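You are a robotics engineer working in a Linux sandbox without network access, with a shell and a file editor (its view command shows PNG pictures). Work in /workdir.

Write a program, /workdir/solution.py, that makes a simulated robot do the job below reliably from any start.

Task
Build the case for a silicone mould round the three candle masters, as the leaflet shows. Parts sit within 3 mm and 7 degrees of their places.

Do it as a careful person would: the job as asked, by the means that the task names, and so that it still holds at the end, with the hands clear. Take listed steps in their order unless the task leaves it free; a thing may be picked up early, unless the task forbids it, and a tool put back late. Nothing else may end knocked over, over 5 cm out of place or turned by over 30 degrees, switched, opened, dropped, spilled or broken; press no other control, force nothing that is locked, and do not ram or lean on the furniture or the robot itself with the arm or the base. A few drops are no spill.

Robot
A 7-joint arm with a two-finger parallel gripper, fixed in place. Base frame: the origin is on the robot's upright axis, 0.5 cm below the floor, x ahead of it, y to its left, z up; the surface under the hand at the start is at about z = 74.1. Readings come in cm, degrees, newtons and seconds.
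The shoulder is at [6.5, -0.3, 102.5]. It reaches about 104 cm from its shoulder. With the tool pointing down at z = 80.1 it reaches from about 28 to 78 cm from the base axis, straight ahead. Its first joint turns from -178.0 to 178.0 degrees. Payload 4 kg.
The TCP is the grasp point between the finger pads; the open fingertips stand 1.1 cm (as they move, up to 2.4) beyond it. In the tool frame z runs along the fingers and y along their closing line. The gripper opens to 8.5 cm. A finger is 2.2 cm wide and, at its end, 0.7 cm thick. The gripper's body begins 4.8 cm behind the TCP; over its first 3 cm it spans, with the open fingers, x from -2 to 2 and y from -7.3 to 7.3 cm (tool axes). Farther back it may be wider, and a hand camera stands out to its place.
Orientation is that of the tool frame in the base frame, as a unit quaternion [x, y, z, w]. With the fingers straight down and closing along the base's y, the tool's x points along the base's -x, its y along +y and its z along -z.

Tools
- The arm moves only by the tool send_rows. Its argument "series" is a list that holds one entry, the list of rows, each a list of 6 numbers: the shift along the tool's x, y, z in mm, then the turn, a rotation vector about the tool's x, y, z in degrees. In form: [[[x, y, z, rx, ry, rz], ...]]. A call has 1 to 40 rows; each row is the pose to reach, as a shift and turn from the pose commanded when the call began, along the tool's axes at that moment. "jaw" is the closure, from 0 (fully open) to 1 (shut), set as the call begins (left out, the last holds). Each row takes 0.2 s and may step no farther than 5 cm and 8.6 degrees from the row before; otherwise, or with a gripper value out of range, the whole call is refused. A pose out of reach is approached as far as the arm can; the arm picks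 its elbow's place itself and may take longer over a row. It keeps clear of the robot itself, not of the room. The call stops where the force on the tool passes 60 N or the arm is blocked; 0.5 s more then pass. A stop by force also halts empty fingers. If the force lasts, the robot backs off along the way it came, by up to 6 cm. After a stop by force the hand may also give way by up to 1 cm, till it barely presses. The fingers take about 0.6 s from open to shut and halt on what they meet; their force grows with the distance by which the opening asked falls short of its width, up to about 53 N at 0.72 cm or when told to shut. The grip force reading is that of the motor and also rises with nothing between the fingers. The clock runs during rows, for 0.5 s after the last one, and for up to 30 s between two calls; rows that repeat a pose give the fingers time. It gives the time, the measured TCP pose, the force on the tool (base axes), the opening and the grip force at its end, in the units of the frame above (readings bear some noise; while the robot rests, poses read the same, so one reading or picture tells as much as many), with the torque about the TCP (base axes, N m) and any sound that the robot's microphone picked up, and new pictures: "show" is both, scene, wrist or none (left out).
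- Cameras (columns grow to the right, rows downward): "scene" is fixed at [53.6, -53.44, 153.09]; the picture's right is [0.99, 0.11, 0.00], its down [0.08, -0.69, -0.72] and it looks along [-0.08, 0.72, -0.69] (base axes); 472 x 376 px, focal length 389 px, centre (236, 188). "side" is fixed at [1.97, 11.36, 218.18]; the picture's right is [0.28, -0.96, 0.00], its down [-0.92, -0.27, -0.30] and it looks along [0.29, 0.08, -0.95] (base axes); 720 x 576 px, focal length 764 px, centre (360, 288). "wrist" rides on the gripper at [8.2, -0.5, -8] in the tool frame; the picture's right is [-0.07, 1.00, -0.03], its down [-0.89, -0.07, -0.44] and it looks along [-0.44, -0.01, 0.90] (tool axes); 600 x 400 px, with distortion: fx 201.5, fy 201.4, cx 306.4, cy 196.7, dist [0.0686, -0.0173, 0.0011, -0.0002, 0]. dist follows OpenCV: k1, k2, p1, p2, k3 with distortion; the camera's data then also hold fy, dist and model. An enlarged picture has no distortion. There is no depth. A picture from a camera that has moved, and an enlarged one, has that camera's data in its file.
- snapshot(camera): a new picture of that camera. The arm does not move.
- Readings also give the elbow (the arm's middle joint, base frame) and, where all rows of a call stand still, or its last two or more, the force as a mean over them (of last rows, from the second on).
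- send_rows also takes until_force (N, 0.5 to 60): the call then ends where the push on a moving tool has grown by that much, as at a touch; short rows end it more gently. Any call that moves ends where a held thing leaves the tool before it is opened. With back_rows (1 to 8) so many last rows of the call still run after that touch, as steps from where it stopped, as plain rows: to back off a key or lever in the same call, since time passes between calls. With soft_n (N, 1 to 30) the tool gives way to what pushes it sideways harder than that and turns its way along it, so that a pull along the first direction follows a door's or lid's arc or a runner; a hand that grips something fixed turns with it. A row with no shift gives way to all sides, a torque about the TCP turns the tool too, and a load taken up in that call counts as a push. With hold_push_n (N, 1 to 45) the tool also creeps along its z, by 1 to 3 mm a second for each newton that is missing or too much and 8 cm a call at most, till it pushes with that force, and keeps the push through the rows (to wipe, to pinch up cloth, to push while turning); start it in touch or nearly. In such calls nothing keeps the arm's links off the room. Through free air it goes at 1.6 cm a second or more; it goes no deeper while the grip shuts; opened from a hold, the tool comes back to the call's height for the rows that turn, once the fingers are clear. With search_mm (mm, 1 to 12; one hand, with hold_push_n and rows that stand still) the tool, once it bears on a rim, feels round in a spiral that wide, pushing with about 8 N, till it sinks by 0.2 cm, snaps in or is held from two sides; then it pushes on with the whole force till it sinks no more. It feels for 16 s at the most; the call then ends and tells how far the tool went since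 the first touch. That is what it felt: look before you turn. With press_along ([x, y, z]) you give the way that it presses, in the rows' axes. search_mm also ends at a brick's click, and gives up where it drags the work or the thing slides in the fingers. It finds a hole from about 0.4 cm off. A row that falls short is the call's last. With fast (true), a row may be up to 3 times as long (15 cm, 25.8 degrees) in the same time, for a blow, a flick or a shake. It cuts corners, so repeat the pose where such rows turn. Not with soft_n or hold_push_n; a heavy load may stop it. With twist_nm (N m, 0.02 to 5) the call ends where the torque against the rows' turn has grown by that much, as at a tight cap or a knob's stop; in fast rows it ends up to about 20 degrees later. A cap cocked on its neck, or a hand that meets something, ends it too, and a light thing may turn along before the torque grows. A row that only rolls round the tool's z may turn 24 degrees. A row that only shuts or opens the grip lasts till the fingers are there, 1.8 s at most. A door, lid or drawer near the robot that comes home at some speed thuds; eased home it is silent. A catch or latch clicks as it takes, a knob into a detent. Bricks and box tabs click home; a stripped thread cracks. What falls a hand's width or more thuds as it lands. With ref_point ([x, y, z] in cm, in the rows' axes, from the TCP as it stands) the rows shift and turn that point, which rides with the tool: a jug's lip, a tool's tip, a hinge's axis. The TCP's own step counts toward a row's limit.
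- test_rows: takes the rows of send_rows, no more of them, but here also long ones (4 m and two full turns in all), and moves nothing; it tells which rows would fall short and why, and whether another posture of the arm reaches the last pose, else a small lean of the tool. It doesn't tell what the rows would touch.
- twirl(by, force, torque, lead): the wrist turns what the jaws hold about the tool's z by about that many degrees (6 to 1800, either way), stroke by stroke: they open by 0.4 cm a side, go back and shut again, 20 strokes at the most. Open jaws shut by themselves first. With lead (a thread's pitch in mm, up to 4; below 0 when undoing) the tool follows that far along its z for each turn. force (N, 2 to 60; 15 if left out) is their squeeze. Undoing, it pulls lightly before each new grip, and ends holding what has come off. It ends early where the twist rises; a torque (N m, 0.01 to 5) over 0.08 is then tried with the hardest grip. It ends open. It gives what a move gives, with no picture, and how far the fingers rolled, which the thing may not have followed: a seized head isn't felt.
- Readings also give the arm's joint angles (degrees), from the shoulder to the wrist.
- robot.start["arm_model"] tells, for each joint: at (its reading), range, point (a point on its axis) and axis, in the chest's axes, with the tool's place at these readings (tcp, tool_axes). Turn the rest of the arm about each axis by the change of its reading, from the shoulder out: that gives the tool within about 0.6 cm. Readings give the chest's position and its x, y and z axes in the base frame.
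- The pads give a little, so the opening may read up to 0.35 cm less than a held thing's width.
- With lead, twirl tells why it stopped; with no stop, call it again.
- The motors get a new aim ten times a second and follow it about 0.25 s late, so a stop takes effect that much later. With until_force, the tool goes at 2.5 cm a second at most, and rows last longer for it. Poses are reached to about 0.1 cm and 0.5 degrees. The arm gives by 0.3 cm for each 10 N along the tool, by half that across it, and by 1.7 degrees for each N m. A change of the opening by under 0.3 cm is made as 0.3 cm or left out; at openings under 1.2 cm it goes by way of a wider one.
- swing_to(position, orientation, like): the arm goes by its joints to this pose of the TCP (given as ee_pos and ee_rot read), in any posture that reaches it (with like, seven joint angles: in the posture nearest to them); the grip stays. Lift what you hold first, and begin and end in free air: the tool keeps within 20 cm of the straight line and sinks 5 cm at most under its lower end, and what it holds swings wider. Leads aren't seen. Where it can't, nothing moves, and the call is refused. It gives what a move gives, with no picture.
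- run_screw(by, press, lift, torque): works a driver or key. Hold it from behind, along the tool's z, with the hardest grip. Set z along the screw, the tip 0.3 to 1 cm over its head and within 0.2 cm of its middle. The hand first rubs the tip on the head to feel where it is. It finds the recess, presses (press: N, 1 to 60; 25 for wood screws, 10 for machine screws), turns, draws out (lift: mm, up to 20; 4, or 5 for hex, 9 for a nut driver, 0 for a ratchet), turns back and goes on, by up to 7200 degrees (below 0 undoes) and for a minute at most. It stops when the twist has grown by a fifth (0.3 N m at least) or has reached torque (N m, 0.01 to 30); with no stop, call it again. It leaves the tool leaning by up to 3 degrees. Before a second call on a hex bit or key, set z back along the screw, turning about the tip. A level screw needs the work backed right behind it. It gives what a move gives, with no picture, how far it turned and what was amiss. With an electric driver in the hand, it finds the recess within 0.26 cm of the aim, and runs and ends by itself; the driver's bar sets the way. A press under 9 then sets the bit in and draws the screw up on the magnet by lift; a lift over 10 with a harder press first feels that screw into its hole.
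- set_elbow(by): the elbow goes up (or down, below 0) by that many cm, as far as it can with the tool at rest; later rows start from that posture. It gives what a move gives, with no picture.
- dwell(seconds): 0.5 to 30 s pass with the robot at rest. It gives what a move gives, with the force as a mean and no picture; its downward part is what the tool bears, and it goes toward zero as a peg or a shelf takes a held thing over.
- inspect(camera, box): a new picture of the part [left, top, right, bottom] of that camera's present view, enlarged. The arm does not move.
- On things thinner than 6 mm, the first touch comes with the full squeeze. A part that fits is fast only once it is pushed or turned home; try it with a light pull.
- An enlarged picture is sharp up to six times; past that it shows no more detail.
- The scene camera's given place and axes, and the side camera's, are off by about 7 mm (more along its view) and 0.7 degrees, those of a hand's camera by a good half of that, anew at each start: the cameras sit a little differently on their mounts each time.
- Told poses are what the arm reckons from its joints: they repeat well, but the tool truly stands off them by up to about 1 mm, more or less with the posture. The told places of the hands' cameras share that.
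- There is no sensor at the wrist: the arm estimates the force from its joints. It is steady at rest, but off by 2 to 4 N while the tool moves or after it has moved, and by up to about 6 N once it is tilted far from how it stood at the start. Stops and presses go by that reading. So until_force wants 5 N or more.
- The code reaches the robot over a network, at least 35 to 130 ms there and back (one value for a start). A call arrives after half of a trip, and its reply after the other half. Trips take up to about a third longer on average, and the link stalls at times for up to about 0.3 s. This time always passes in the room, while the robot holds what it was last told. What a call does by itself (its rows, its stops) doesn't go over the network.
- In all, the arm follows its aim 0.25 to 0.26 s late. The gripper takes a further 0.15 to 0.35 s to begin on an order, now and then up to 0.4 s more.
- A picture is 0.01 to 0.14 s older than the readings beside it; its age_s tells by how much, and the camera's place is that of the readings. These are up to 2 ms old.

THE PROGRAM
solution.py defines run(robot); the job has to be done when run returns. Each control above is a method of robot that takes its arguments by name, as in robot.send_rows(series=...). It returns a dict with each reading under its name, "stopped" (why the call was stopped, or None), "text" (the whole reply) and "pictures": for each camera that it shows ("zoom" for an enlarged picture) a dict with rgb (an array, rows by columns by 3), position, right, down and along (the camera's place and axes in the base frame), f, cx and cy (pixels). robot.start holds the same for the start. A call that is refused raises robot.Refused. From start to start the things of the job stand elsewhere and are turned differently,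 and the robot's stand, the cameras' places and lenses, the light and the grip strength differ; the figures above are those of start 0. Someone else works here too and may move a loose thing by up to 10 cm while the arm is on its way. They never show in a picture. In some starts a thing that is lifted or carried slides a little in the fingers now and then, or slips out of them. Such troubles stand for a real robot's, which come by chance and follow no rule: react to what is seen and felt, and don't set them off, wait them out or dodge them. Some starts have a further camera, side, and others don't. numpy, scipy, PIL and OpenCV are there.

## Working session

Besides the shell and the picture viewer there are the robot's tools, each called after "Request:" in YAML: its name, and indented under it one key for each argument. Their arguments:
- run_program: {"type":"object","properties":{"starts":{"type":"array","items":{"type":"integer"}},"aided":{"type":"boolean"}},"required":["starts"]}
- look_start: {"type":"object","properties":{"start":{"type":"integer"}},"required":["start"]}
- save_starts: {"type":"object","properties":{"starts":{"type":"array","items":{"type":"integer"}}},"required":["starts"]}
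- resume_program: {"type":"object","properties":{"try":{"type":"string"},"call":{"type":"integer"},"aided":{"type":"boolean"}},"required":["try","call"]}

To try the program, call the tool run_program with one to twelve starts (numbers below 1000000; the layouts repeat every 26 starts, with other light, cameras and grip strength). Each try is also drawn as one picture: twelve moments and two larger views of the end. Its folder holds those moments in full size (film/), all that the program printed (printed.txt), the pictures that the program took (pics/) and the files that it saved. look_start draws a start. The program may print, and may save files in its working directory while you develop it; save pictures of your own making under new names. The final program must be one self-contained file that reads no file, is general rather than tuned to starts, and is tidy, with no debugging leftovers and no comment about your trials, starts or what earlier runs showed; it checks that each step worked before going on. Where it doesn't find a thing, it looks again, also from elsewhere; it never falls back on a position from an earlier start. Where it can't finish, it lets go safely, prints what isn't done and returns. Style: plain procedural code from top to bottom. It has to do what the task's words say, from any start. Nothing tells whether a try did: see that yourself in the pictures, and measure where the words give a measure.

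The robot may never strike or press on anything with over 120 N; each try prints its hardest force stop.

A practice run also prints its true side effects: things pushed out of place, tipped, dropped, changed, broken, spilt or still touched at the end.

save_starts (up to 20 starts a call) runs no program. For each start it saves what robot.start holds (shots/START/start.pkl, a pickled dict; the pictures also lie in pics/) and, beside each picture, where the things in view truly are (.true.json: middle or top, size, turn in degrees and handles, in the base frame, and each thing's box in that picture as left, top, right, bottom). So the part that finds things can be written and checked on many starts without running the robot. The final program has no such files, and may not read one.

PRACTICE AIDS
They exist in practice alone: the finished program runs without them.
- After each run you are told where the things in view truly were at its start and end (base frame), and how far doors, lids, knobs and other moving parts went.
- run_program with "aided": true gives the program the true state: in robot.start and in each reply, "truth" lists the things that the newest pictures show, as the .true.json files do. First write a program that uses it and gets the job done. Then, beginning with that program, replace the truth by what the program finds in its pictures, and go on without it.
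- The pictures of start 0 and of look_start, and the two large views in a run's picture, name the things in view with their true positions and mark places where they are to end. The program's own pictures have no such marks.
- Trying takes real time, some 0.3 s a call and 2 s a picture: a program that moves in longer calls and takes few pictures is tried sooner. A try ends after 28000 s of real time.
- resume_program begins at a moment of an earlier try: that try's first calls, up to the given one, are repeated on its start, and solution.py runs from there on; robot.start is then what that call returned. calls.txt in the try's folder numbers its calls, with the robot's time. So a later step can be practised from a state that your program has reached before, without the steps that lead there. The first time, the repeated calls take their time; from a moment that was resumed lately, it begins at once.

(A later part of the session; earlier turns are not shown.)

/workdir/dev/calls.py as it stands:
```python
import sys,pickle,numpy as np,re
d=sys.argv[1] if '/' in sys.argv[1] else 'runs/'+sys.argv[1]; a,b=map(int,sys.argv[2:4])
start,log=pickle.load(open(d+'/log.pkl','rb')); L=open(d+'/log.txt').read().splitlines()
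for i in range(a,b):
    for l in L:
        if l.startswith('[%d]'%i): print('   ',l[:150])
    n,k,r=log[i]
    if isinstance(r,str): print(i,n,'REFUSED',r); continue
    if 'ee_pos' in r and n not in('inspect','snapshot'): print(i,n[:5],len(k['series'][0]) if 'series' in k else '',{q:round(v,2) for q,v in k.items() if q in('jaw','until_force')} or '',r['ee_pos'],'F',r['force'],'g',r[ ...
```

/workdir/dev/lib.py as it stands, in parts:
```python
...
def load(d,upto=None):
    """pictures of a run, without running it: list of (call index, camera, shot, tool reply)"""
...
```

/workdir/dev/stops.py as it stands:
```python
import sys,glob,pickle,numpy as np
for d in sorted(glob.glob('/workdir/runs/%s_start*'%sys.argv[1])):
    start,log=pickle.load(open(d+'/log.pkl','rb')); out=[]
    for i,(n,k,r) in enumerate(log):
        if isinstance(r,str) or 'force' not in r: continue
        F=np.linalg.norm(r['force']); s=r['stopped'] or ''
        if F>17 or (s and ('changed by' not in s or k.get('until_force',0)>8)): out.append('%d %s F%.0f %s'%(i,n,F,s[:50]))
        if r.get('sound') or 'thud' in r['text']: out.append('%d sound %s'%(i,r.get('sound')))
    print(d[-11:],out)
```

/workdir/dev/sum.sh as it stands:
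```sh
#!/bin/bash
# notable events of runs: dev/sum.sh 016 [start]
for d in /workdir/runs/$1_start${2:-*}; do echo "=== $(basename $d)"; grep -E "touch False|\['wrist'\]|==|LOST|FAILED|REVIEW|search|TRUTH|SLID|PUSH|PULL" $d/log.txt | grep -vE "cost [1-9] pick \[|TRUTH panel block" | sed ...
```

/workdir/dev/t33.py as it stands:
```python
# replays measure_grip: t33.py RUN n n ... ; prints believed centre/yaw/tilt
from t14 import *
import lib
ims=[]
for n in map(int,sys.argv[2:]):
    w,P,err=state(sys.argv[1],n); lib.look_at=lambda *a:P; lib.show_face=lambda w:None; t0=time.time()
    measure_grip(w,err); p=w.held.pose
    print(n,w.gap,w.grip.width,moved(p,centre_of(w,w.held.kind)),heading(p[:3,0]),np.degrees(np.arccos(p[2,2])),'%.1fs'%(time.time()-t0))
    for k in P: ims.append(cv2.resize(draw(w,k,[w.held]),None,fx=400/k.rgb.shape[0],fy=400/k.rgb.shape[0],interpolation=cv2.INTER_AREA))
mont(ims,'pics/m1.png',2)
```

Request:
run_program:
  starts: [279,280,281,282,283,284,285,286,287,288,289,290]
  aided: true

```text
start 279: the program ran to its end; ended at 654 s after 401 calls; force stops 0; side effects: none; picture: runs/034_start279/film.png
truly, at the start (base frame, cm): mould case plate middle [49.6, 18.9, 76.3], turned 39.0 degrees; corner post middle [40.6, -1.8, 79.3], turned -40.0 degrees; corner post middle [47.5, -3.5, 79.3], turned -107.0 degrees; corner post middle [45.4, -9.6, 79.3], turned -77.0 degrees; corner post middle [44.3, -16.2, 79.3], turned -116.0 degrees; bubble candle master middle [39.2, 36.1, 77.6], turned 107.0 degrees; fluted candle master middle [56.2, 51.2, 77.7], turned 38.0 degrees; stepped candle master middle [30.3, 71.4, 77.6], turned -70.0 degrees; long wall panel middle [47.2, 49.2, 78.9], turned 117.0 degrees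; short wall panel middle [43.2, 47.2, 78.9], turned 117.0 degrees; tie bar middle [31.1, 40.7, 75.9], turned 104.0 degrees; long wall panel middle [63.8, -5.4, 78.9], turned 132.0 degrees; short wall panel middle [60.5, -8.4, 78.9], turned 132.0 degrees; tie bar middle [50.8, -23.9, 75.9], turned -25.0 degrees; panel block middle [62.2, -6.9, 76.1], turned -48.0 degrees; panel block middle [45.2, 48.2, 76.1], turned -63.0 degrees
truly, at the end (base frame, cm): mould case plate middle [49.6, 18.9, 76.3], turned 39.0 degrees; corner post middle [44.8, 8.8, 80.1], turned 39.0 degrees; corner post middle [54.4, 29.0, 80.1], turned -51.0 degrees; corner post middle [60.5, 21.5, 80.1], turned -51.0 degrees; corner post middle [38.7, 16.2, 80.1], turned -51.0 degrees; bubble candle master middle [54.3, 22.7, 79.2], turned 129.0 degrees; fluted candle master middle [49.6, 18.9, 79.3], turned 39.0 degrees; stepped candle master middle [44.9, 15.1, 79.2], turned 39.0 degrees; long wall panel middle [46.6, 22.7, 79.9], turned 39.0 degrees; short wall panel middle [41.8, 12.6, 79.9], turned -51.0 degrees; tie bar middle [57.5, 25.3, 84.1], turned 39.0 degrees; long wall panel middle [52.7, 15.2, 79.9], turned -141.0 degrees; short wall panel middle [57.5, 25.3, 79.9], turned 129.0 degrees; tie bar middle [41.8, 12.5, 84.1], turned 39.0 degrees; panel block middle [62.2, -6.8, 76.1], turned -48.0 degrees; panel block middle [45.2, 48.2, 76.1], turned -63.0 degrees
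The case is built.

start 280: the program ran to its end; ended at 759 s after 485 calls; force stops 0; side effects: none; picture: runs/034_start280/film.png
truly, at the start (base frame, cm): mould case plate middle [47.8, 37.1, 66.5], turned 132.0 degrees; corner post middle [59.2, 15.4, 69.1], turned -88.0 degrees; corner post middle [47.1, 14.2, 69.1], turned -47.0 degrees; corner post middle [62.1, 11.6, 69.1], turned -49.0 degrees; corner post middle [58.7, 8.5, 69.1], turned -46.0 degrees; bubble candle master middle [57.3, 59.3, 67.7], turned -11.0 degrees; fluted candle master middle [30.0, 57.2, 67.7], turned 37.0 degrees; stepped candle master middle [30.9, 48.2, 67.7], turned 180.0 degrees; long wall panel middle [39.9, 68.8, 68.7], turned 141.0 degrees; short wall panel middle [37.0, 65.3, 68.7], turned 141.0 degrees; tie bar middle [22.6, 65.4, 66.2], turned -95.0 degrees; long wall panel middle [72.0, 17.4, 68.7], turned 125.0 degrees; short wall panel middle [68.3, 14.8, 68.7], turned 125.0 degrees; tie bar middle [58.2, 3.8, 66.2], turned 117.0 degrees
truly, at the end (base frame, cm): mould case plate middle [47.8, 37.2, 66.5], turned 132.0 degrees; corner post middle [37.4, 41.6, 69.7], turned -49.0 degrees; corner post middle [58.3, 32.7, 69.7], turned -49.0 degrees; corner post middle [51.0, 26.3, 69.7], turned 42.0 degrees; corner post middle [44.7, 48.1, 69.7], turned -49.0 degrees; bubble candle master middle [43.8, 41.8, 69.0], turned -48.0 degrees; fluted candle master middle [47.8, 37.1, 69.0], turned 132.0 degrees; stepped candle master middle [51.9, 32.6, 69.0], turned 42.0 degrees; long wall panel middle [44.2, 33.9, 69.5], turned 132.0 degrees; short wall panel middle [54.6, 29.6, 69.5], turned 41.0 degrees; tie bar middle [54.6, 29.5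, 73.1], turned -49.0 degrees; long wall panel middle [51.5, 40.3, 69.5], turned 132.0 degrees; short wall panel middle [41.1, 44.8, 69.5], turned -139.0 degrees; tie bar middle [41.1, 44.9, 73.1], turned 131.0 degrees
The case is built.

start 281: the program ran to its end; ended at 1111 s after 594 calls; force stops 0; side effects: none; picture: runs/034_start281/film.png
truly, at the start (base frame, cm): mould case plate middle [44.9, 33.1, 78.0], turned 107.0 degrees; corner post middle [43.3, 14.3, 81.2], turned -53.0 degrees; corner post middle [51.2, 7.4, 81.2], turned -35.0 degrees; corner post middle [45.4, 7.8, 81.2], turned -70.0 degrees; corner post middle [59.6, 7.3, 81.2], turned -15.0 degrees; bubble candle master middle [19.2, 80.3, 79.4], turned 55.0 degrees; fluted candle master middle [40.1, 59.6, 79.5], turned 24.0 degrees; stepped candle master middle [5.8, 63.8, 79.4], turned 22.0 degrees; long wall panel middle [30.2, 57.2, 80.7], turned 119.0 degrees; short wall panel middle [26.6, 55.2, 80.7], turned 119.0 degrees; tie bar middle [15.9, 50.9, 77.6], turned -140.0 degrees; long wall panel middle [63.7, 16.0, 80.7], turned 153.0 degrees; short wall panel middle [61.8, 12.3, 80.7], turned 153.0 degrees; tie bar middle [70.3, 30.5, 77.6], turned 21.0 degrees; panel block middle [28.4, 56.2, 77.8], turned -61.0 degrees; panel block middle [62.7, 14.2, 77.8], turned -27.0 degrees
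truly, at the end (base frame, cm): mould case plate middle [45.0, 33.1, 78.0], turned 107.0 degrees; corner post middle [51.9, 25.5, 82.0], turned 18.0 degrees; corner post middle [43.4, 22.9, 82.0], turned 17.0 degrees; corner post middle [46.5, 43.3, 82.0], turned -73.0 degrees; corner post middle [38.0, 40.7, 82.0], turned -73.0 degrees; bubble candle master middle [43.3, 38.5, 81.1], turned 17.0 degrees; fluted candle master middle [45.0, 33.1, 81.1], turned 107.0 degrees; stepped candle master middle [46.6, 27.7, 81.1], turned 107.0 degrees; long wall panel middle [40.7, 31.8, 81.7], turned 107.0 degrees; short wall panel middle [47.7, 24.2, 81.7], turned 17.0 degrees; tie bar middle [42.2, 42.0, 86.2], turned -73.0 degrees; long wall panel middle [49.2, 34.4, 81.7], turned -73.0 degrees; short wall panel middle [42.3, 42.0, 81.7], turned 17.0 degrees; tie bar middle [47.7, 24.2, 86.2], turned -73.0 degrees; panel block middle [28.3, 56.2, 77.8], turned -61.0 degrees; panel block middle [62.7, 14.1, 77.8], turned -27.0 degrees
The case is built.

start 282: the program ran to its end; ended at 605 s after 394 calls; force stops 0; side effects: none; picture: runs/034_start282/film.png
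truly, at the start (base frame, cm): mould case plate middle [46.8, 20.4, 85.9], turned -136.0 degrees; corner post middle [52.4, 7.1, 89.4], turned -27.0 degrees; corner post middle [20.6, 43.2, 89.4], turned -57.0 degrees; corner post middle [57.1, -0.5, 89.4], turned -82.0 degrees; corner post middle [40.1, 32.7, 89.4], turned -87.0 degrees; bubble candle master middle [44.3, 56.9, 87.5], turned 118.0 degrees; fluted candle master middle [69.8, -6.5, 87.5], turned -133.0 degrees; stepped candle master middle [58.6, 5.8, 87.5], turned 164.0 degrees; long wall panel middle [30.7, 56.8, 88.9], turned 128.0 degrees; short wall panel middle [27.0, 53.8, 88.9], turned 128.0 degrees; tie bar middle [14.9, 54.0, 85.5], turned 10.0 degrees; long wall panel middle [73.5, 8.0, 88.9], turned 140.0 degrees; short wall panel middle [70.4, 4.4, 88.9], turned 140.0 degrees; tie bar middle [88.2, 18.4, 85.5], turned 58.0 degrees
truly, at the end (base frame, cm): mould case plate middle [46.8, 20.4, 85.9], turned -136.0 degrees; corner post middle [58.1, 24.3, 90.3], turned 44.0 degrees; corner post middle [42.6, 9.2, 90.3], turned -46.0 degrees; corner post middle [50.9, 31.7, 90.3], turned -46.0 degrees; corner post middle [35.4, 16.6, 90.3], turned -46.0 degrees; bubble candle master middle [51.5, 25.0, 89.3], turned 134.0 degrees; fluted candle master middle [46.8, 20.4, 89.4], turned -46.0 degrees; stepped candle master middle [42.1, 15.9, 89.3], turned -136.0 degrees; long wall panel middle [50.3, 16.8, 90.0], turned 44.0 degrees; short wall panel middle [54.6, 28.0, 90.0], turned -46.0 degrees; tie bar middle [54.6, 28.0, 95.0], turned -136.0 degrees; long wall panel middle [43.2, 24.2, 90.0], turned -136.0 degrees; short wall panel middle [39.1, 12.9, 90.0], turned 134.0 degrees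; tie bar middle [39.0, 12.9, 95.0], turned 44.0 degrees; panel block middle [28.9, 55.3, 85.7], turned -52.0 degrees
The case is built.

start 283: the program ran to its end; ended at 643 s after 430 calls; force stops 0; side effects: none; picture: runs/034_start283/film.png
truly, at the start (base frame, cm): mould case plate middle [49.7, 4.3, 75.9], turned 134.0 degrees; corner post middle [47.0, -13.0, 78.8], turned -81.0 degrees; corner post middle [56.9, -20.0, 78.8], turned -64.0 degrees; corner post middle [46.5, -22.7, 78.8], turned -48.0 degrees; corner post middle [54.6, -31.8, 78.8], turned -50.0 degrees; bubble candle master middle [44.1, 60.3, 77.2], turned 27.0 degrees; fluted candle master middle [32.0, 47.9, 77.2], turned -49.0 degrees; stepped candle master middle [45.0, 31.4, 77.2], turned -48.0 degrees; long wall panel middle [66.7, 38.0, 78.4], turned 64.0 degrees; short wall panel middle [62.2, 40.1, 78.4], turned 64.0 degrees; tie bar middle [46.6, 45.0, 75.5], turned -76.0 degrees; long wall panel middle [71.2, -20.2, 78.4], turned 84.0 degrees; short wall panel middle [66.3, -19.7, 78.4], turned 84.0 degrees; tie bar middle [88.3, -24.7, 75.5], turned 178.0 degrees
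truly, at the end (base frame, cm): mould case plate middle [49.7, 4.3, 75.9], turned 134.0 degrees; corner post middle [61.4, -0.1, 79.5], turned -46.0 degrees; corner post middle [53.7, -7.5, 79.5], turned -46.0 degrees; corner post middle [45.8, 16.2, 79.5], turned 45.0 degrees; corner post middle [38.0, 8.8, 79.5], turned 43.0 degrees; bubble candle master middle [45.1, 9.2, 78.7], turned 43.0 degrees; fluted candle master middle [49.7, 4.3, 78.7], turned -136.0 degrees; stepped candle master middle [54.4, -0.6, 78.7], turned -136.0 degrees; long wall panel middle [45.8, 0.6, 79.3], turned -46.0 degrees; short wall panel middle [57.5, -3.8, 79.3], turned 44.0 degrees; tie bar middle [42.0, 12.5, 83.4], turned -46.0 degrees; long wall panel middle [53.6, 8.0, 79.3], turned 134.0 degrees; short wall panel middle [41.9, 12.5, 79.3], turned -137.0 degrees; tie bar middle [57.6, -3.8, 83.4], turned -46.0 degrees
The case is built.

start 284: the program ran to its end; ended at 640 s after 399 calls; force stops 0; side effects: none; picture: runs/034_start284/film.png
truly, at the start (base frame, cm): mould case plate middle [49.9, 34.7, 67.2], turned 133.0 degrees; corner post middle [44.7, 9.0, 69.8], turned -49.0 degrees; corner post middle [53.8, 14.7, 69.8], turned -46.0 degrees; corner post middle [56.3, 9.8, 69.8], turned -79.0 degrees; corner post middle [63.9, -3.4, 69.8], turned -67.0 degrees; bubble candle master middle [30.5, 29.0, 68.4], turned 25.0 degrees; fluted candle master middle [43.5, 22.3, 68.4], turned 135.0 degrees; stepped candle master middle [22.9, 39.3, 68.4], turned 167.0 degrees; long wall panel middle [30.3, 55.3, 69.4], turned 132.0 degrees; short wall panel middle [27.0, 52.4, 69.4], turned 132.0 degrees; tie bar middle [30.4, 77.0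, 66.8], turned -151.0 degrees; long wall panel middle [75.2, 20.0, 69.4], turned 112.0 degrees; short wall panel middle [71.2, 18.4, 69.4], turned 112.0 degrees; tie bar middle [69.7, -9.0, 66.8], turned -60.0 degrees; panel block middle [28.6, 53.8, 67.0], turned -48.0 degrees
truly, at the end (base frame, cm): mould case plate middle [49.9, 34.7, 67.2], turned 133.0 degrees; corner post middle [60.1, 30.6, 70.5], turned -47.0 degrees; corner post middle [46.7, 45.2, 70.5], turned 43.0 degrees; corner post middle [53.2, 24.3, 70.5], turned -47.0 degrees; corner post middle [39.8, 38.9, 70.5], turned -47.0 degrees; bubble candle master middle [46.0, 39.1, 69.7], turned 43.0 degrees; fluted candle master middle [49.9, 34.7, 69.8], turned 43.0 degrees; stepped candle master middle [54.0, 30.4, 69.7], turned 43.0 degrees; long wall panel middle [53.4, 38.0, 70.3], turned -47.0 degrees; short wall panel middle [43.3, 42.0, 70.3], turned 42.0 degrees; tie bar middle [56.6, 27.5, 74.0], turned 132.0 degrees; long wall panel middle [46.5, 31.6, 70.3], turned -47.0 degrees; short wall panel middle [56.6, 27.4, 70.3], turned -138.0 degrees; tie bar middle [43.3, 42.1, 74.0], turned -47.0 degrees; panel block middle [28.6, 53.8, 67.0], turned -48.0 degrees
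The case is built.

start 285: the program ran to its end; ended at 632 s after 399 calls; force stops 0; side effects: none; picture: runs/034_start285/film.png
truly, at the start (base frame, cm): mould case plate middle [61.7, 10.3, 77.1], turned -112.0 degrees; corner post middle [50.4, -9.7, 80.1], turned -90.0 degrees; corner post middle [48.4, -15.4, 80.1], turned -115.0 degrees; corner post middle [55.9, -22.7, 80.1], turned -35.0 degrees; corner post middle [61.3, -33.0, 80.1], turned -78.0 degrees; bubble candle master middle [61.3, 31.3, 78.5], turned -117.0 degrees; fluted candle master middle [49.7, 57.6, 78.5], turned -82.0 degrees; stepped candle master middle [41.6, 40.8, 78.5], turned 134.0 degrees; long wall panel middle [53.6, 38.1, 79.7], turned 100.0 degrees; short wall panel middle [49.3, 37.3, 79.7], turned 100.0 degrees; tie bar middle [42.6, 26.9, 76.7], turned 148.0 degrees; long wall panel middle [69.3, -19.4, 79.7], turned 88.0 degrees; short wall panel middle [64.9, -19.3, 79.7], turned 88.0 degrees; tie bar middle [81.3, -36.4, 76.7], turned 176.0 degrees; panel block middle [51.4, 37.7, 76.9], turned -80.0 degrees
truly, at the end (base frame, cm): mould case plate middle [61.8, 10.3, 77.1], turned -112.0 degrees; corner post middle [62.4, -0.8, 80.9], turned -22.0 degrees; corner post middle [70.0, 17.7, 80.9], turned -112.0 degrees; corner post middle [53.6, 2.8, 80.9], turned -22.0 degrees; corner post middle [61.1, 21.3, 80.9], turned -112.0 degrees; bubble candle master middle [64.0, 15.8, 80.0], turned -112.0 degrees; fluted candle master middle [61.8, 10.3, 80.1], turned -22.0 degrees; stepped candle master middle [59.5, 4.7, 80.0], turned 158.0 degrees; long wall panel middle [66.2, 8.5, 80.7], turned 68.0 degrees; short wall panel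 middle [65.6, 19.5, 80.7], turned -22.0 degrees; tie bar middle [65.6, 19.5, 84.9], turned 68.0 degrees; long wall panel middle [57.4, 12.1, 80.7], turned -112.0 degrees; short wall panel middle [58.1, 1.0, 80.7], turned 158.0 degrees; tie bar middle [58.0, 1.0, 84.9], turned -112.0 degrees; panel block middle [51.4, 37.7, 76.9], turned -80.0 degrees
The case is built.

start 286: the program ran to its end; ended at 679 s after 422 calls; force stops 0; side effects: none; picture: runs/034_start286/film.png
truly, at the start (base frame, cm): mould case plate middle [61.6, 24.3, 75.3], turned -54.0 degrees; corner post middle [56.6, 1.8, 78.5], turned -69.0 degrees; corner post middle [53.9, -4.7, 78.5], turned -68.0 degrees; corner post middle [61.7, -5.2, 78.5], turned -74.0 degrees; corner post middle [61.7, -17.0, 78.5], turned -42.0 degrees; bubble candle master middle [42.5, 21.5, 76.7], turned 72.0 degrees; fluted candle master middle [14.5, 56.3, 76.8], turned -39.0 degrees; stepped candle master middle [44.5, 37.0, 76.7], turned -37.0 degrees; long wall panel middle [43.4, 59.7, 78.0], turned 111.0 degrees; short wall panel middle [39.1, 58.0, 78.0], turned 111.0 degrees; tie bar middle [27.7, 37.9, 74.9], turned -113.0 degrees; long wall panel middle [74.5, -1.2, 78.0], turned 126.0 degrees; short wall panel middle [70.8, -3.9, 78.0], turned 126.0 degrees; tie bar middle [80.3, 8.3, 74.9], turned 62.0 degrees; panel block middle [41.3, 58.9, 75.1], turned -69.0 degrees
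truly, at the end (base frame, cm): mould case plate middle [61.6, 24.3, 75.3], turned -54.0 degrees; corner post middle [59.5, 35.8, 79.3], turned -54.0 degrees; corner post middle [71.8, 18.7, 79.3], turned -54.0 degrees; corner post middle [63.7, 12.9, 79.3], turned -54.0 degrees; corner post middle [51.4, 30.0, 79.3], turned 36.0 degrees; bubble candle master middle [57.9, 29.5, 78.4], turned 36.0 degrees; fluted candle master middle [61.6, 24.3, 78.4], turned -144.0 degrees; stepped candle master middle [65.3, 19.3, 78.4], turned -144.0 degrees; long wall panel middle [57.6, 21.4, 79.1], turned -54.0 degrees; short wall panel middle [67.8, 15.8, 79.1], turned 36.0 degrees; tie bar middle [55.5, 32.9, 83.5], turned -54.0 degrees; long wall panel middle [65.7, 27.2, 79.1], turned 126.0 degrees; short wall panel middle [55.5, 32.9, 79.1], turned -144.0 degrees; tie bar middle [67.8, 15.9, 83.5], turned 126.0 degrees; panel block middle [41.3, 58.9, 75.1], turned -69.0 degrees
The case is built.

start 287: the program ran to its end; ended at 865 s after 508 calls; force stops 0; side effects: none; picture: runs/034_start287/film.png
truly, at the start (base frame, cm): mould case plate middle [51.7, 42.6, 79.5], turned 127.0 degrees; corner post middle [50.9, 18.3, 82.6], turned -44.0 degrees; corner post middle [55.8, 15.3, 82.6], turned -39.0 degrees; corner post middle [54.9, 5.6, 82.6], turned -68.0 degrees; corner post middle [59.3, 14.2, 82.6], turned -46.0 degrees; bubble candle master middle [17.7, 54.4, 80.9], turned -45.0 degrees; fluted candle master middle [30.7, 35.8, 80.9], turned -45.0 degrees; stepped candle master middle [27.4, 42.6, 80.9], turned -48.0 degrees; long wall panel middle [30.3, 62.4, 82.2], turned 150.0 degrees; short wall panel middle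 [28.2, 58.9, 82.2], turned 150.0 degrees; tie bar middle [39.4, 64.2, 79.1], turned -106.0 degrees; long wall panel middle [68.9, 20.7, 82.2], turned 135.0 degrees; short wall panel middle [66.1, 17.8, 82.2], turned 135.0 degrees; tie bar middle [63.1, 2.6, 79.1], turned 19.0 degrees; panel block middle [29.3, 60.7, 79.3], turned -30.0 degrees
truly, at the end (base frame, cm): mould case plate middle [57.2, 40.5, 79.5], turned 123.0 degrees; corner post middle [55.8, 50.6, 83.5], turned 33.0 degrees; corner post middle [58.6, 30.5, 83.5], turned 33.0 degrees; corner post middle [65.9, 35.3, 83.5], turned -57.0 degrees; corner post middle [48.5, 45.9, 83.5], turned -57.0 degrees; bubble candle master middle [54.2, 45.1, 82.5], turned -56.0 degrees; fluted candle master middle [57.2, 40.5, 82.6], turned -56.0 degrees; stepped candle master middle [60.2, 36.0, 82.5], turned 34.0 degrees; long wall panel middle [53.6, 38.2, 83.2], turned 123.0 degrees; short wall panel middle [62.3, 33.0, 83.2], turned 33.0 degrees; tie bar middle [62.2, 32.9, 87.6], turned -57.0 degrees; long wall panel middle [60.9, 43.0, 83.2], turned -57.0 degrees; short wall panel middle [52.2, 48.2, 83.2], turned -147.0 degrees; tie bar middle [52.2, 48.3, 87.6], turned 123.0 degrees; panel block middle [29.3, 60.7, 79.3], turned -30.0 degrees
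The case is built.

start 288: the program ran to its end; ended at 643 s after 386 calls; force stops 0; side effects: none; picture: runs/034_start288/film.png
truly, at the start (base frame, cm): mould case plate middle [58.7, 36.4, 74.3], turned 145.0 degrees; corner post middle [45.2, 14.5, 77.4], turned -59.0 degrees; corner post middle [46.7, 10.6, 77.4], turned -55.0 degrees; corner post middle [69.3, 6.8, 77.4], turned -6.0 degrees; corner post middle [56.6, 14.2, 77.4], turned -46.0 degrees; bubble candle master middle [29.9, 52.9, 75.6], turned 171.0 degrees; fluted candle master middle [46.9, 25.1, 75.7], turned 12.0 degrees; stepped candle master middle [24.1, 71.9, 75.6], turned 117.0 degrees; long wall panel middle [45.3, 63.9, 76.9], turned 85.0 degrees; short wall panel middle [41.1, 64.2, 76.9], turned 85.0 degrees; tie bar middle [36.1, 46.1, 73.9], turned -83.0 degrees; long wall panel middle [78.1, 21.0, 76.9], turned 137.0 degrees; short wall panel middle [75.3, 18.0, 76.9], turned 137.0 degrees; tie bar middle [72.1, -5.3, 73.9], turned 16.0 degrees; panel block middle [76.7, 19.5, 74.1], turned -43.0 degrees
truly, at the end (base frame, cm): mould case plate middle [58.7, 36.4, 74.3], turned 145.0 degrees; corner post middle [69.1, 34.7, 78.2], turned 55.0 degrees; corner post middle [53.6, 45.6, 78.2], turned -35.0 degrees; corner post middle [48.4, 38.2, 78.2], turned 55.0 degrees; corner post middle [63.9, 27.3, 78.2], turned -36.0 degrees; bubble candle master middle [54.1, 39.7, 77.3], turned 145.0 degrees; fluted candle master middle [58.7, 36.4, 77.3], turned -35.0 degrees; stepped candle master middle [63.4, 33.2, 77.3], turned 55.0 degrees; long wall panel middle [61.3, 40.1, 77.9], turned -35.0 degrees; short wall panel middle [51.0,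 41.9, 77.9], turned 55.0 degrees; tie bar middle [51.0, 41.9, 82.2], turned -35.0 degrees; long wall panel middle [56.1, 32.8, 77.9], turned 145.0 degrees; short wall panel middle [66.5, 31.0, 77.9], turned -125.0 degrees; tie bar middle [66.5, 31.0, 82.2], turned 145.0 degrees; panel block middle [76.7, 19.5, 74.1], turned -43.0 degrees
The case is built.

start 289: the program ran to its end; ended at 623 s after 379 calls; force stops 0; side effects: none; picture: runs/034_start289/film.png
truly, at the start (base frame, cm): mould case plate middle [59.2, 23.8, 73.3], turned 50.0 degrees; corner post middle [60.5, 8.9, 76.1], turned -88.0 degrees; corner post middle [56.4, 1.9, 76.1], turned -80.0 degrees; corner post middle [66.1, 4.3, 76.1], turned -63.0 degrees; corner post middle [66.5, -5.8, 76.1], turned -77.0 degrees; bubble candle master middle [55.9, 40.4, 74.5], turned -150.0 degrees; fluted candle master middle [35.8, 46.5, 74.6], turned -179.0 degrees; stepped candle master middle [36.0, 36.5, 74.5], turned 39.0 degrees; long wall panel middle [47.6, 62.1, 75.7], turned 151.0 degrees; short wall panel middle [45.6, 58.6, 75.7], turned 151.0 degrees; tie bar middle [23.5, 69.1, 72.9], turned -70.0 degrees; long wall panel middle [73.8, 11.4, 75.7], turned 130.0 degrees; short wall panel middle [70.7, 8.8, 75.7], turned 130.0 degrees; tie bar middle [76.9, -10.5, 72.9], turned 160.0 degrees; panel block middle [72.2, 10.1, 73.1], turned -50.0 degrees
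truly, at the end (base frame, cm): mould case plate middle [59.2, 23.8, 73.3], turned 50.0 degrees; corner post middle [68.5, 28.1, 76.9], turned 140.0 degrees; corner post middle [56.6, 13.9, 76.9], turned -130.0 degrees; corner post middle [49.9, 19.5, 76.9], turned -40.0 degrees; corner post middle [61.8, 33.7, 76.9], turned -130.0 degrees; bubble candle master middle [62.8, 28.0, 76.0], turned -131.0 degrees; fluted candle master middle [59.2, 23.8, 76.1], turned 140.0 degrees; stepped candle master middle [55.7, 19.6, 76.0], turned 50.0 degrees; long wall panel middle [55.9, 26.6, 76.7], turned -130.0 degrees; short wall panel middle [53.3, 16.7, 76.7], turned 140.0 degrees; tie bar middle [53.3, 16.7, 80.7], turned -130.0 degrees; long wall panel middle [62.6, 21.0, 76.7], turned -130.0 degrees; short wall panel middle [65.2, 30.9, 76.7], turned -40.0 degrees; tie bar middle [65.1, 30.9, 80.7], turned 50.0 degrees; panel block middle [72.2, 10.1, 73.1], turned -49.0 degrees
The case is built.

start 290: the program ran to its end; ended at 788 s after 486 calls; force stops 0; side effects: none; picture: runs/034_start290/film.png
truly, at the start (base frame, cm): mould case plate middle [45.5, 44.8, 76.4], turned 140.0 degrees; corner post middle [48.0, 24.7, 79.3], turned -44.0 degrees; corner post middle [59.1, 20.2, 79.3], turned -27.0 degrees; corner post middle [66.2, 17.2, 79.3], turned -65.0 degrees; corner post middle [79.9, 11.8, 79.3], turned -21.0 degrees; bubble candle master middle [41.2, 75.9, 77.7], turned 138.0 degrees; fluted candle master middle [22.1, 45.7, 77.7], turned -6.0 degrees; stepped candle master middle [8.9, 53.0, 77.7], turned -122.0 degrees; long wall panel middle [22.1, 69.2, 78.9], turned 134.0 degrees; short wall panel middle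 [18.4, 65.7, 78.9], turned 134.0 degrees; tie bar middle [1.4, 60.5, 76.0], turned -21.0 degrees; long wall panel middle [72.4, 30.8, 78.9], turned 123.0 degrees; short wall panel middle [68.2, 28.0, 78.9], turned 123.0 degrees; tie bar middle [48.2, 19.3, 76.0], turned 49.0 degrees; panel block middle [70.3, 29.4, 76.2], turned -57.0 degrees
truly, at the end (base frame, cm): mould case plate middle [45.5, 44.8, 76.4], turned 140.0 degrees; corner post middle [57.8, 41.7, 80.1], turned -40.0 degrees; corner post middle [40.3, 56.3, 80.1], turned 50.0 degrees; corner post middle [50.8, 33.3, 80.1], turned -40.0 degrees; corner post middle [33.3, 48.0, 80.1], turned 50.0 degrees; bubble candle master middle [40.3, 49.2, 79.2], turned 140.0 degrees; fluted candle master middle [45.5, 44.8, 79.3], turned -129.0 degrees; stepped candle master middle [50.8, 40.4, 79.2], turned 140.0 degrees; long wall panel middle [49.0, 48.9, 79.9], turned 140.0 degrees; short wall panel middle [36.8, 52.1, 79.9], turned 50.0 degrees; tie bar middle [54.4, 37.5, 84.0], turned -40.0 degrees; long wall panel middle [42.1, 40.7, 79.9], turned -40.0 degrees; short wall panel middle [54.3, 37.6, 79.9], turned -130.0 degrees; tie bar middle [36.8, 52.2, 84.0], turned 140.0 degrees; panel block middle [70.4, 29.5, 76.2], turned -57.0 degrees
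The case is built.
```

```bash
cd /workdir; for k in 280 281 287 290; do dev/sum.sh 034 $k 40 | cut -c1-130; done; python3 dev/stops.py 034 | tail -15 | cut -c1-200
```

```text
=== 034_start280
[88] hold SLID [-0.01 -0.02 -0.78] [ 1.02 -0.1 -0.42] [64 89] [79 89] 
[118] hold SLID [ 0.03 0.01 -0.95] [0.19 0.2 0.02] [65 22] [73 22] 
[189] hold SLID [ 0.17 -0.02 0.68] [ 0.02 5.16 -0.21] [91 4] [122 8] 
[194] hold SLID [-0.17 -0.03 -0.4 ] [-0.31 3.17 -0.1 ] [96 0] [133 0] 
[198] hold SLID [-0.24 -0.01 -0.64] [-0.04 3.08 0.15] [122 0] [147 4] 
[211] REVIEW [50.98 26.21 66.2 ]
[220] search post 0.85 (([47.3 , 23.83, 67.19]), ([-0.16, 0.96, -0.24]))
[221] TRUTH corner post [47.3, 23.9, 67.3] 100.0 104 z0 -0.2
[221] == post 335.2 cost 46 pick [-29. 9.] put [-15. 0.] x-2.3 w2.0 r51 -> TABLE[-1. 0. 0.]
[231] hold SLID [ 0.28 -0.04 -0.02] [ 0.19 -1.81 0.25] [102 78] [121 79] 
[245] == post 391.9 cost 24 pick [-35. -0.] put [55. 0.] x-2.0 w2.0 r57 -> TABLE[0. 0. 1.]
[342] == long 542.4 cost 10 pick [17. 4.] put [17. 0.] x-2.7 w0.4 r77 -> seat
[358] hold SLID [-0.25 -0.02 -0.56] [-0.49 4.36 0.07] [144 166] [149 167] rolled
[413] hold SLID [ 0.03 0.04 -0.42] [ 0.49 -0.18 0.14] [ 90 129] [106 132] 
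[474] REVIEW [47.83 37.13 65.54]
=== 034_start281
[185] GRASP FAILED row 7: SLIP 0.0 8.76
[188] REVIEW [51.19 7.33 85.56]
[197] search post 0.85 (([51.51, 7.87, 81.15]), ([0., 0., 1.]))
[198] TRUTH corner post [51.5, 7.9, 81.2] -35.0 0 z0 0.0
[311] LOST SLIP 0.0
[314] REVIEW [58.51 21.58 88.91]
[323] search short 0.95 (([64.22, 26.65, 77.02]), ([ 0. , 1. , -0.02]))
[324] TRUTH short wall panel [64.2, 26.7, 77.0] 110.0 90 z0 0.0
[324] == short 531.0 cost 37 pick [40. -1.] put [-50. -0.] x-1.1 w6.5 r61 -> SLOT[-1. 0. -0.]
[335] LOST SLIP 4.32
[338] REVIEW [64.56 21.55 91.9 ]
[347] search short 0.9 (([53.75, 38.5 , 77.24]), ([ 0.07, 1. , -0. ]))
[348] TRUTH short wall panel [53.8, 38.6, 77.0] 110.0 90 z0 0.0
[348] == short 597.2 cost 47 SLIDE [2.82 1.03] yaw 0 tilt 0 gap 4.3
[362] == short 644.3 cost 36 pick [40. 0.] put [-50. -0.] x-1.1 w6.5 r61 -> SLOT[-1. 0. -0.]
[373] LOST SLIP 2.88
[376] REVIEW [55.9 35.05 89.67]
[385] search short 0.94 (([65.71, 30.66, 77.91]), ([0.23, 0.97, 0.02]))
[386] TRUTH short wall panel [65.7, 30.7, 77.9] 22.0 90 z0 0.0
[386] == short 699.4 cost 50 pick [13. 1.] put [0. 0.] x0.0 w6.5 r68 -> TABLE[0. 1. 0.]
[397] LOST SLIP 1.4
[400] REVIEW [49.03 39.35 89.68]
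[409] search short 0.94 (([57.39, 33.94, 76.98]), ([0.01, 1. , 0. ]))
[410] TRUTH short wall panel [57.4, 34.0, 77.0] 64.0 90 z0 0.0
[410] == short 752.3 cost 50 SLIDE [1.3 2.7] yaw 20 tilt 0 gap 5.0
[424] == short 800.5 cost 38 pick [-30. -0.] put [60. 0.] x0.9 w6.5 r62 -> SLOT[-1. 0. -0.]
[434] hold SLID [-0.15 -0.22 0.04] [-0.45 0.16 -0.34] [166 0] [196 0] 
[450] == short 866.1 cost 14 pick [53. -0.] put [-37. -0.] x0.4 w0.4 r55 -> seat
[470] hold SLID [-0.24 -0.02 -0.16] [-0.23 2.8 0.01] [118 158] [137 158] 
[520] LOST SLIP 0.0
[523] REVIEW [20.9 50.34 88.8 ]
[534] search tie 0.87 (([27.89, 54.13, 79.63]), ([-0.01, -0.01, 1. ]))
[535] TRUTH tie bar [27.9, 54.2, 79.7] 29.0 180 z0 2.1
[535] TRUTH short wall panel [42.3, 42.0, 81.7] 17.0 180 z0 1.6
[583] REVIEW [44.93 33.06 76.77]
[593] TRUTH tie bar [42.2, 42.0, 86.2] -73.0 180 z0 8.6
=== 034_start287
[23] touch False 1.62
[86] PULL 0.92 [-3.53 -2.79 0. ] None [4.5, 4.7, 1.1]
[89] REVIEW [57.21 40.54 78.24]
[99] TRUTH mould case plate [57.2, 40.5, 79.5] 123.0 0 z0 0.1
[286] hold SLID [ 0.29 -0. -0.3 ] [-0.18 -4.51 -0.08] [ 66 156] [ 68 158] rolled
[288] == long 504.9 cost 23 pick held put [20. 0.] x1.8 w0.4 r69 -> SLOT[0. 0. 1.]
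[328] hold SLID [ 0.36 -0.01 -0.35] [-0.06 -3.9 -0. ] [ 66 164] [ 68 166] rolled
[330] == long 575.4 cost 23 pick held put [21. 0.] x1.8 w0.4 r69 -> SLOT[0. 0. 1.]
[497] REVIEW [57.25 40.6 78.24]
=== 034_start290
[93] hold SLID [ 0.01 -0.01 -0.32] [ 0.06 1.32 -0.03] [109 35] [136 35] 
[121] hold SLID [ 0.01 0. -0.64] [0.16 0.49 0.11] [80 37] [92 37] 
[221] hold SLID [ 0.02 0. -0.49] [ 0.02 -0.52 -0.16] [91 54] [108 74] 
[242] GRASP FAILED row 8: SLIP 0.0 9.52
[245] REVIEW [21.8 68.23 85.27]
[254] search long 0.69 False
[255] TRUTH long wall panel [21.0, 68.2, 77.4] 132.0 90 z0 2.0
[255] REVIEW [21.75 68.22 85.27]
[264] search long 0.91 (([20.96, 68.25, 77.38]), ([0., 1., 0.]))
[265] == long 418.2 cost 31 pick [25. 0.] put [-65. -0.] x-8.6 w6.1 r67 -> SLOT[-1. 0. -0.]
[349] PUSH [ 0.03 -0.05 0.6 ]
[354] hold SLID [-0.05 -0.02 -0.53] [-0.31 0.06 -0.04] [ 75 193] [ 92 196] rolled
[462] hold SLID [ 0.02 0.01 -0.31] [-0.23 -0.08 0.07] [100 115] [127 117] 
[475] REVIEW [45.53 44.83 75.19]
34_start279 []
34_start280 []
34_start281 ['184 send_rows F2 stopped in row 7: the held thing left the tool; th', '310 swing_to F8 the held thing left the tool; the commanded pose i', '310 sound None', '334 swing_to F1 the held th
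34_start282 []
34_start283 []
34_start284 ['380 send_rows F3 stopped in row 3: the force on the tool changed by']
34_start285 []
34_start286 []
34_start287 []
34_start288 []
34_start289 ['95 send_rows F2 stopped in row 3: the force on the tool changed by']
34_start290 ['241 send_rows F2 stopped in row 8: the held thing left the tool; th', '348 send_rows F1 stopped in row 4: the force on the tool changed by']
```

```bash
cd /workdir && python3 dev/calls.py runs/034_start281 324 340 | cut -c1-200; python3 dev/calls.py runs/034_start281 366 376 | cut -c1-200; python3 dev/calls.py runs/034_start281 390 400 | cut -c1-200; python3 dev/calls.py runs/034_start281 428 440 | cut -c1-200; python3 dev/t14.py 034_start281 334 372 396 434
```

```text
    [324] TRUTH short wall panel [64.2, 26.7, 77.0] 110.0 90 z0 0.0
    [324] == short 531.0 cost 37 pick [40. -1.] put [-50.  -0.] x-1.1 w6.5 r61 -> SLOT[-1.  0. -0.]
324 swing   [64.62, 25.57, 90.96] F [1.2, -0.1, -1.0] g 8.48 0.0  
    [327] confirm short [ 0.08 -0.01 -0.   -1.03 -0.1  -0.25] [196 166] [196 166]
327 send_ 6 {'jaw': 0.0} [64.61, 25.58, 90.95] F [1.1, -0.1, -1.1] g 8.48 0.1  
328 send_ 7 {'until_force': 12} [64.59, 25.67, 78.95] F [3.0, -0.2, -1.0] g 8.48 0.1  
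    [330] still short [ 0.01 -0.06  0.01  0.07 -0.05 -0.31] [196] [196]
330 send_ 6 {'jaw': 1.0} [64.6, 25.65, 78.97] F [2.4, 0.0, -0.4] g 6.6 70.9  
331 send_ 9  [64.54, 25.61, 90.93] F [1.8, -0.3, -1.0] g 6.6 70.5  
    [334] hold  [ 0.05 -0.05 -0.  ] [ 0.13 -0.03  0.11] [171  12] [174  22] 
334 swing   [64.13, 18.22, 94.04] F [1.1, 0.3, -0.4] g 4.32 3.4  the held thing left the tool; the commanded pose is now the measured one
    [335] LOST the held thing left the tool; the commanded pose is now the measured one 4.32
335 send_ 6 {'jaw': 0.12} [64.12, 18.31, 93.97] F [0.5, -1.2, -0.4] g 7.56 0.1  
336 send_ 5  [64.14, 18.27, 99.38] F [1.6, -1.3, 0.0] g 7.56 0.0  
337 send_ 6 {'jaw': 0.0} [64.14, 18.28, 99.42] F [1.3, -1.1, 0.1] g 8.52 0.1  
    [338] REVIEW [64.56 21.55 91.9 ]
338 swing   [67.59, 10.88, 104.41] F [-0.6, -1.0, -0.7] g 8.52 0.1  
366 send_ 7 {'until_force': 12} [56.79, 38.49, 78.91] F [1.7, 0.5, 0.3] g 8.52 0.0  
    [368] still short [ 0.01  0.03  0.01  0.41  0.04 -0.15] [195] [196]
368 send_ 6 {'jaw': 1.0} [56.84, 38.49, 78.96] F [1.1, 0.6, 3.7] g 6.56 71.1  
369 send_ 9  [56.8, 38.46, 90.97] F [0.9, 0.0, -1.7] g 6.56 70.8  
    [372] hold  [ 0.07 -0.03  0.  ] [0.17 0.02 0.08] [168   1] [170   1] 
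372 swing   [58.74, 33.35, 91.86] F [2.9, -0.9, -0.5] g 2.88 2.8  the held thing left the tool; the commanded pose is now the measured one
    [373] LOST the held thing left the tool; the commanded pose is now the measured one 2.88
373 send_ 6 {'jaw': 0.12} [58.72, 33.31, 91.96] F [2.1, -0.9, -0.5] g 7.52 0.1  
374 send_ 4  [58.7, 33.36, 95.17] F [2.4, -2.4, -1.0] g 7.52 0.0  
375 send_ 6 {'jaw': 0.0} [58.7, 33.36, 95.16] F [2.3, -2.4, -0.9] g 8.52 0.1  
390 send_ 7 {'until_force': 12} [65.43, 30.6, 79.45] F [0.4, -1.8, -0.9] g 8.52 0.0  
    [392] still short [ 0.02 -0.06 -0.01  0.63 -0.05 -0.12] [190] [212]
392 send_ 6 {'jaw': 1.0} [65.41, 30.61, 79.56] F [0.3, -1.1, -1.2] g 6.56 71.0  
393 send_ 9  [65.35, 30.59, 91.51] F [0.0, -1.1, -1.4] g 6.56 70.7  
    [396] hold  [ 0.02 -0.12  0.02] [0.44 0.03 0.22] [158 108] [175 110] 
396 swing   [51.38, 37.11, 91.38] F [-2.4, 1.2, -1.7] g 1.4 1.1  the held thing left the tool; the commanded pose is now the measured one
    [397] LOST the held thing left the tool; the commanded pose is now the measured one 1.4
397 send_ 6 {'jaw': 0.12} [51.85, 36.71, 91.42] F [0.9, -1.3, -1.5] g 7.56 0.1  
398 send_ 4  [51.86, 36.69, 95.0] F [1.5, -1.3, -1.2] g 7.56 0.1  
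399 send_ 6 {'jaw': 0.0} [51.86, 36.69, 94.99] F [1.5, -1.3, -1.0] g 8.52 0.1  
428 send_ 7 {'until_force': 12} [58.59, 35.72, 78.89] F [2.3, -0.2, -0.5] g 7.44 0.1  
    [430] still short [ 0.07 -0.08  0.04  0.27  0.01  0.26] [209] [212]
430 send_ 6 {'jaw': 1.0} [58.56, 35.75, 78.97] F [2.1, -0.2, -0.4] g 6.6 70.4  
431 send_ 9  [58.52, 35.82, 90.94] F [1.3, 1.2, -2.3] g 6.6 70.9  
    [434] hold SLID [-0.15 -0.22  0.04] [-0.45  0.16 -0.34] [166   0] [196   0] 
434 swing_to REFUSED it found no way there; nothing moved
435 swing   [59.11, 23.14, 90.83] F [1.9, -1.3, -1.0] g 6.6 70.9  
436 swing   [60.82, 10.39, 93.76] F [2.4, 0.6, -1.5] g 6.6 70.7  
437 send_ 4 {'until_force': 10} [60.8, 10.41, 84.61] F [0.5, 1.2, -2.2] g 6.6 70.9  
    [439] base [-0.01 -0.09 -0.03 -0.02] [110] [112]
```

View /workdir/pics/m1.png

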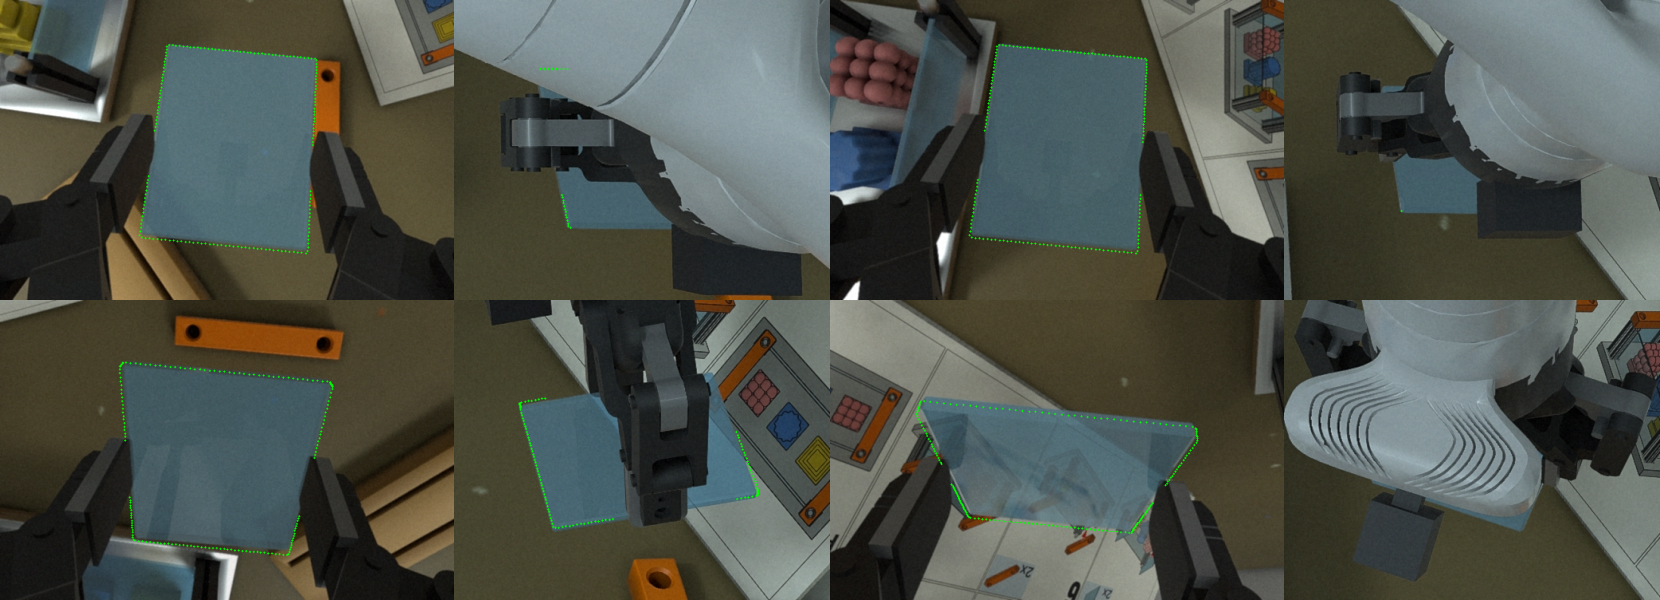

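```bash
cd /workdir && python3 dev/calls.py runs/034_start280 180 212 | cut -c1-170; cat > dev/tr.py <<'E'
# tr.py RUN name a b: truth changes of things with that name between log indices
import pickle,sys
s,l=pickle.load(open('runs/%s/log.pkl'%sys.argv[1],'rb')); seen=[]
for i,(n,k,r) in enumerate(l):
    if isinstance(r,str): continue
    for t in r.get('truth') or []:
        x=(t['centre'],t['yaw'],t['tilt'])
        if sys.argv[2] in t['name'] and x not in seen:
            seen.append(x)
            if int(sys.argv[3])<=i<=int(sys.argv[4]): print(i,*x)
E
python3 dev/tr.py 034_start280 post 184 212; python3 dev/t33.py 034_start280 189 194 198 202
```

```text
    [182] confirm post [-0.04  0.01  0.    0.07 -0.11 -0.75] [182 196] [193 199]
182 send_ 6 {'jaw': 0.53} [62.16, 11.55, 80.31] F [-0.2, 1.3, 0.5] g 4.05 0.0  
183 send_ 6 {'until_force': 12} [62.14, 11.52, 70.11] F [-0.3, -0.3, 1.7] g 4.05 0.0  
    [185] still post [-0.05  0.05  0.02 -0.19 -0.07 -0.26] [155] [171]
185 send_ 6 {'jaw': 1.0} [62.14, 11.52, 70.11] F [-0.3, -0.4, 1.8] g 2.04 82.9  
186 send_ 8  [62.07, 11.56, 80.31] F [-1.6, 0.1, -0.7] g 2.04 82.9  
    [189] hold SLID [ 0.17 -0.02  0.68] [ 0.02  5.16 -0.21] [91  4] [122   8] 
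189 swing   [50.57, 25.94, 79.55] F [0.2, 0.2, 1.0] g 2.04 82.3  
190 send_ 4 {'until_force': 10} [50.54, 25.92, 71.49] F [-1.3, 0.2, 1.4] g 2.04 82.5  
    [192] base [ 0.01  0.    0.01 -0.02] [169] [169]
    [194] hold SLID [-0.17 -0.03 -0.4 ] [-0.31  3.17 -0.1 ] [96  0] [133   0] 
194 send_ 1 {'until_force': 10} [50.57, 25.85, 71.91] F [-1.9, 0.1, 0.2] g 2.04 82.7  
    [196] base [ 0.01  0.   -0.01 -0.  ] [174] [174]
    [198] hold SLID [-0.24 -0.01 -0.64] [-0.04  3.08  0.15] [122   0] [147   4] 
198 send_ 1 {'until_force': 10} [50.5, 25.82, 72.52] F [-2.1, 0.9, 0.3] g 2.04 82.9  
    [200] base [ 0.02 -0.02  0.    0.01] [185] [185]
    [202] hold  [-0. -0. -0.] [-0.02  0.03  0.04] [120   0] [148   0] 
202 send_ 1 {'until_force': 7} [50.49, 25.84, 72.11] F [-1.9, 1.4, 0.3] g 2.04 82.6  
203 send_ 5 {'until_force': 7} [50.55, 25.86, 71.15] F [-1.0, 0.8, 1.5] g 2.04 82.3  stopped in row 5: the force on the tool changed by as much as was asked; the commande
    [204] down stopped in row 5: the force on [0.05 0.01 0.07] [-1.0, 0.8, 1.5] 2.04
    [206] still post [ 0.02 -0.05 -0.02 -0.27 -0.03  0.32] [84  0] [121   0]
206 send_ 6 {'jaw': 0.53} [50.5, 25.84, 71.13] F [-1.0, 1.2, 0.7] g 3.99 0.2  
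207 send_ 6  [50.49, 25.81, 78.07] F [-1.6, 0.5, -0.1] g 3.99 0.0  
208 send_ 6 {'jaw': 0.0} [50.48, 25.81, 78.09] F [-1.4, 0.9, -0.1] g 8.52 0.0  
    [211] confirm post [-0.03  0.01 -0.01  0.3   0.15  0.52] [114  21] [174  73]
    [211] REVIEW [50.98 26.21 66.2 ]
211 swing   [54.79, 19.26, 92.88] F [-1.2, 1.1, 0.2] g 8.52 0.0  
185 [62.1, 11.5, 69.1] -49.0 0
186 [62.1, 11.6, 79.3] -49.0 0
189 [50.6, 26.0, 78.5] 42.0 5
190 [50.6, 26.0, 70.5] 42.0 5
194 [50.6, 25.9, 70.9] 42.0 8
195 [50.7, 26.0, 70.9] 42.0 8
198 [50.6, 26.0, 71.5] 42.0 11
202 [50.6, 26.0, 71.1] 42.0 11
203 [50.7, 26.0, 70.1] 42.0 11
206 [47.3, 23.9, 67.3] 100.0 104
    hold SLID [ 0.17 -0.02  0.68] [ 0.03  5.17 -0.2 ] [90  4] [122   8] 
189 2.04 2.0472882297631076 [62.41 11.16 79.81] -49.14255816032163 5.079767783491157 0.6s
    hold SLID [-0.54 -0.03 -1.01] [-0.36  7.26 -0.13] [97 20] [127  22] 
194 2.04 2.0472882297631076 [50.91 26.16 70.03] 41.33546724155071 7.151064110029348 0.6s
    hold SLID [-0.24 -0.01 -0.63] [-0.05  3.12  0.16] [124   0] [147   4] 
198 2.04 2.0472882297631076 [51.02 26.19 70.46] 41.569984539347814 3.0666243860188165 0.6s
    hold  [-0. -0. -0.] [-0.02  0.03  0.04] [120   0] [148   0] 
202 2.04 2.0472882297631076 [50.99 26.18 71.1 ] 41.62056968515212 0.07445980490342816 0.6s
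```

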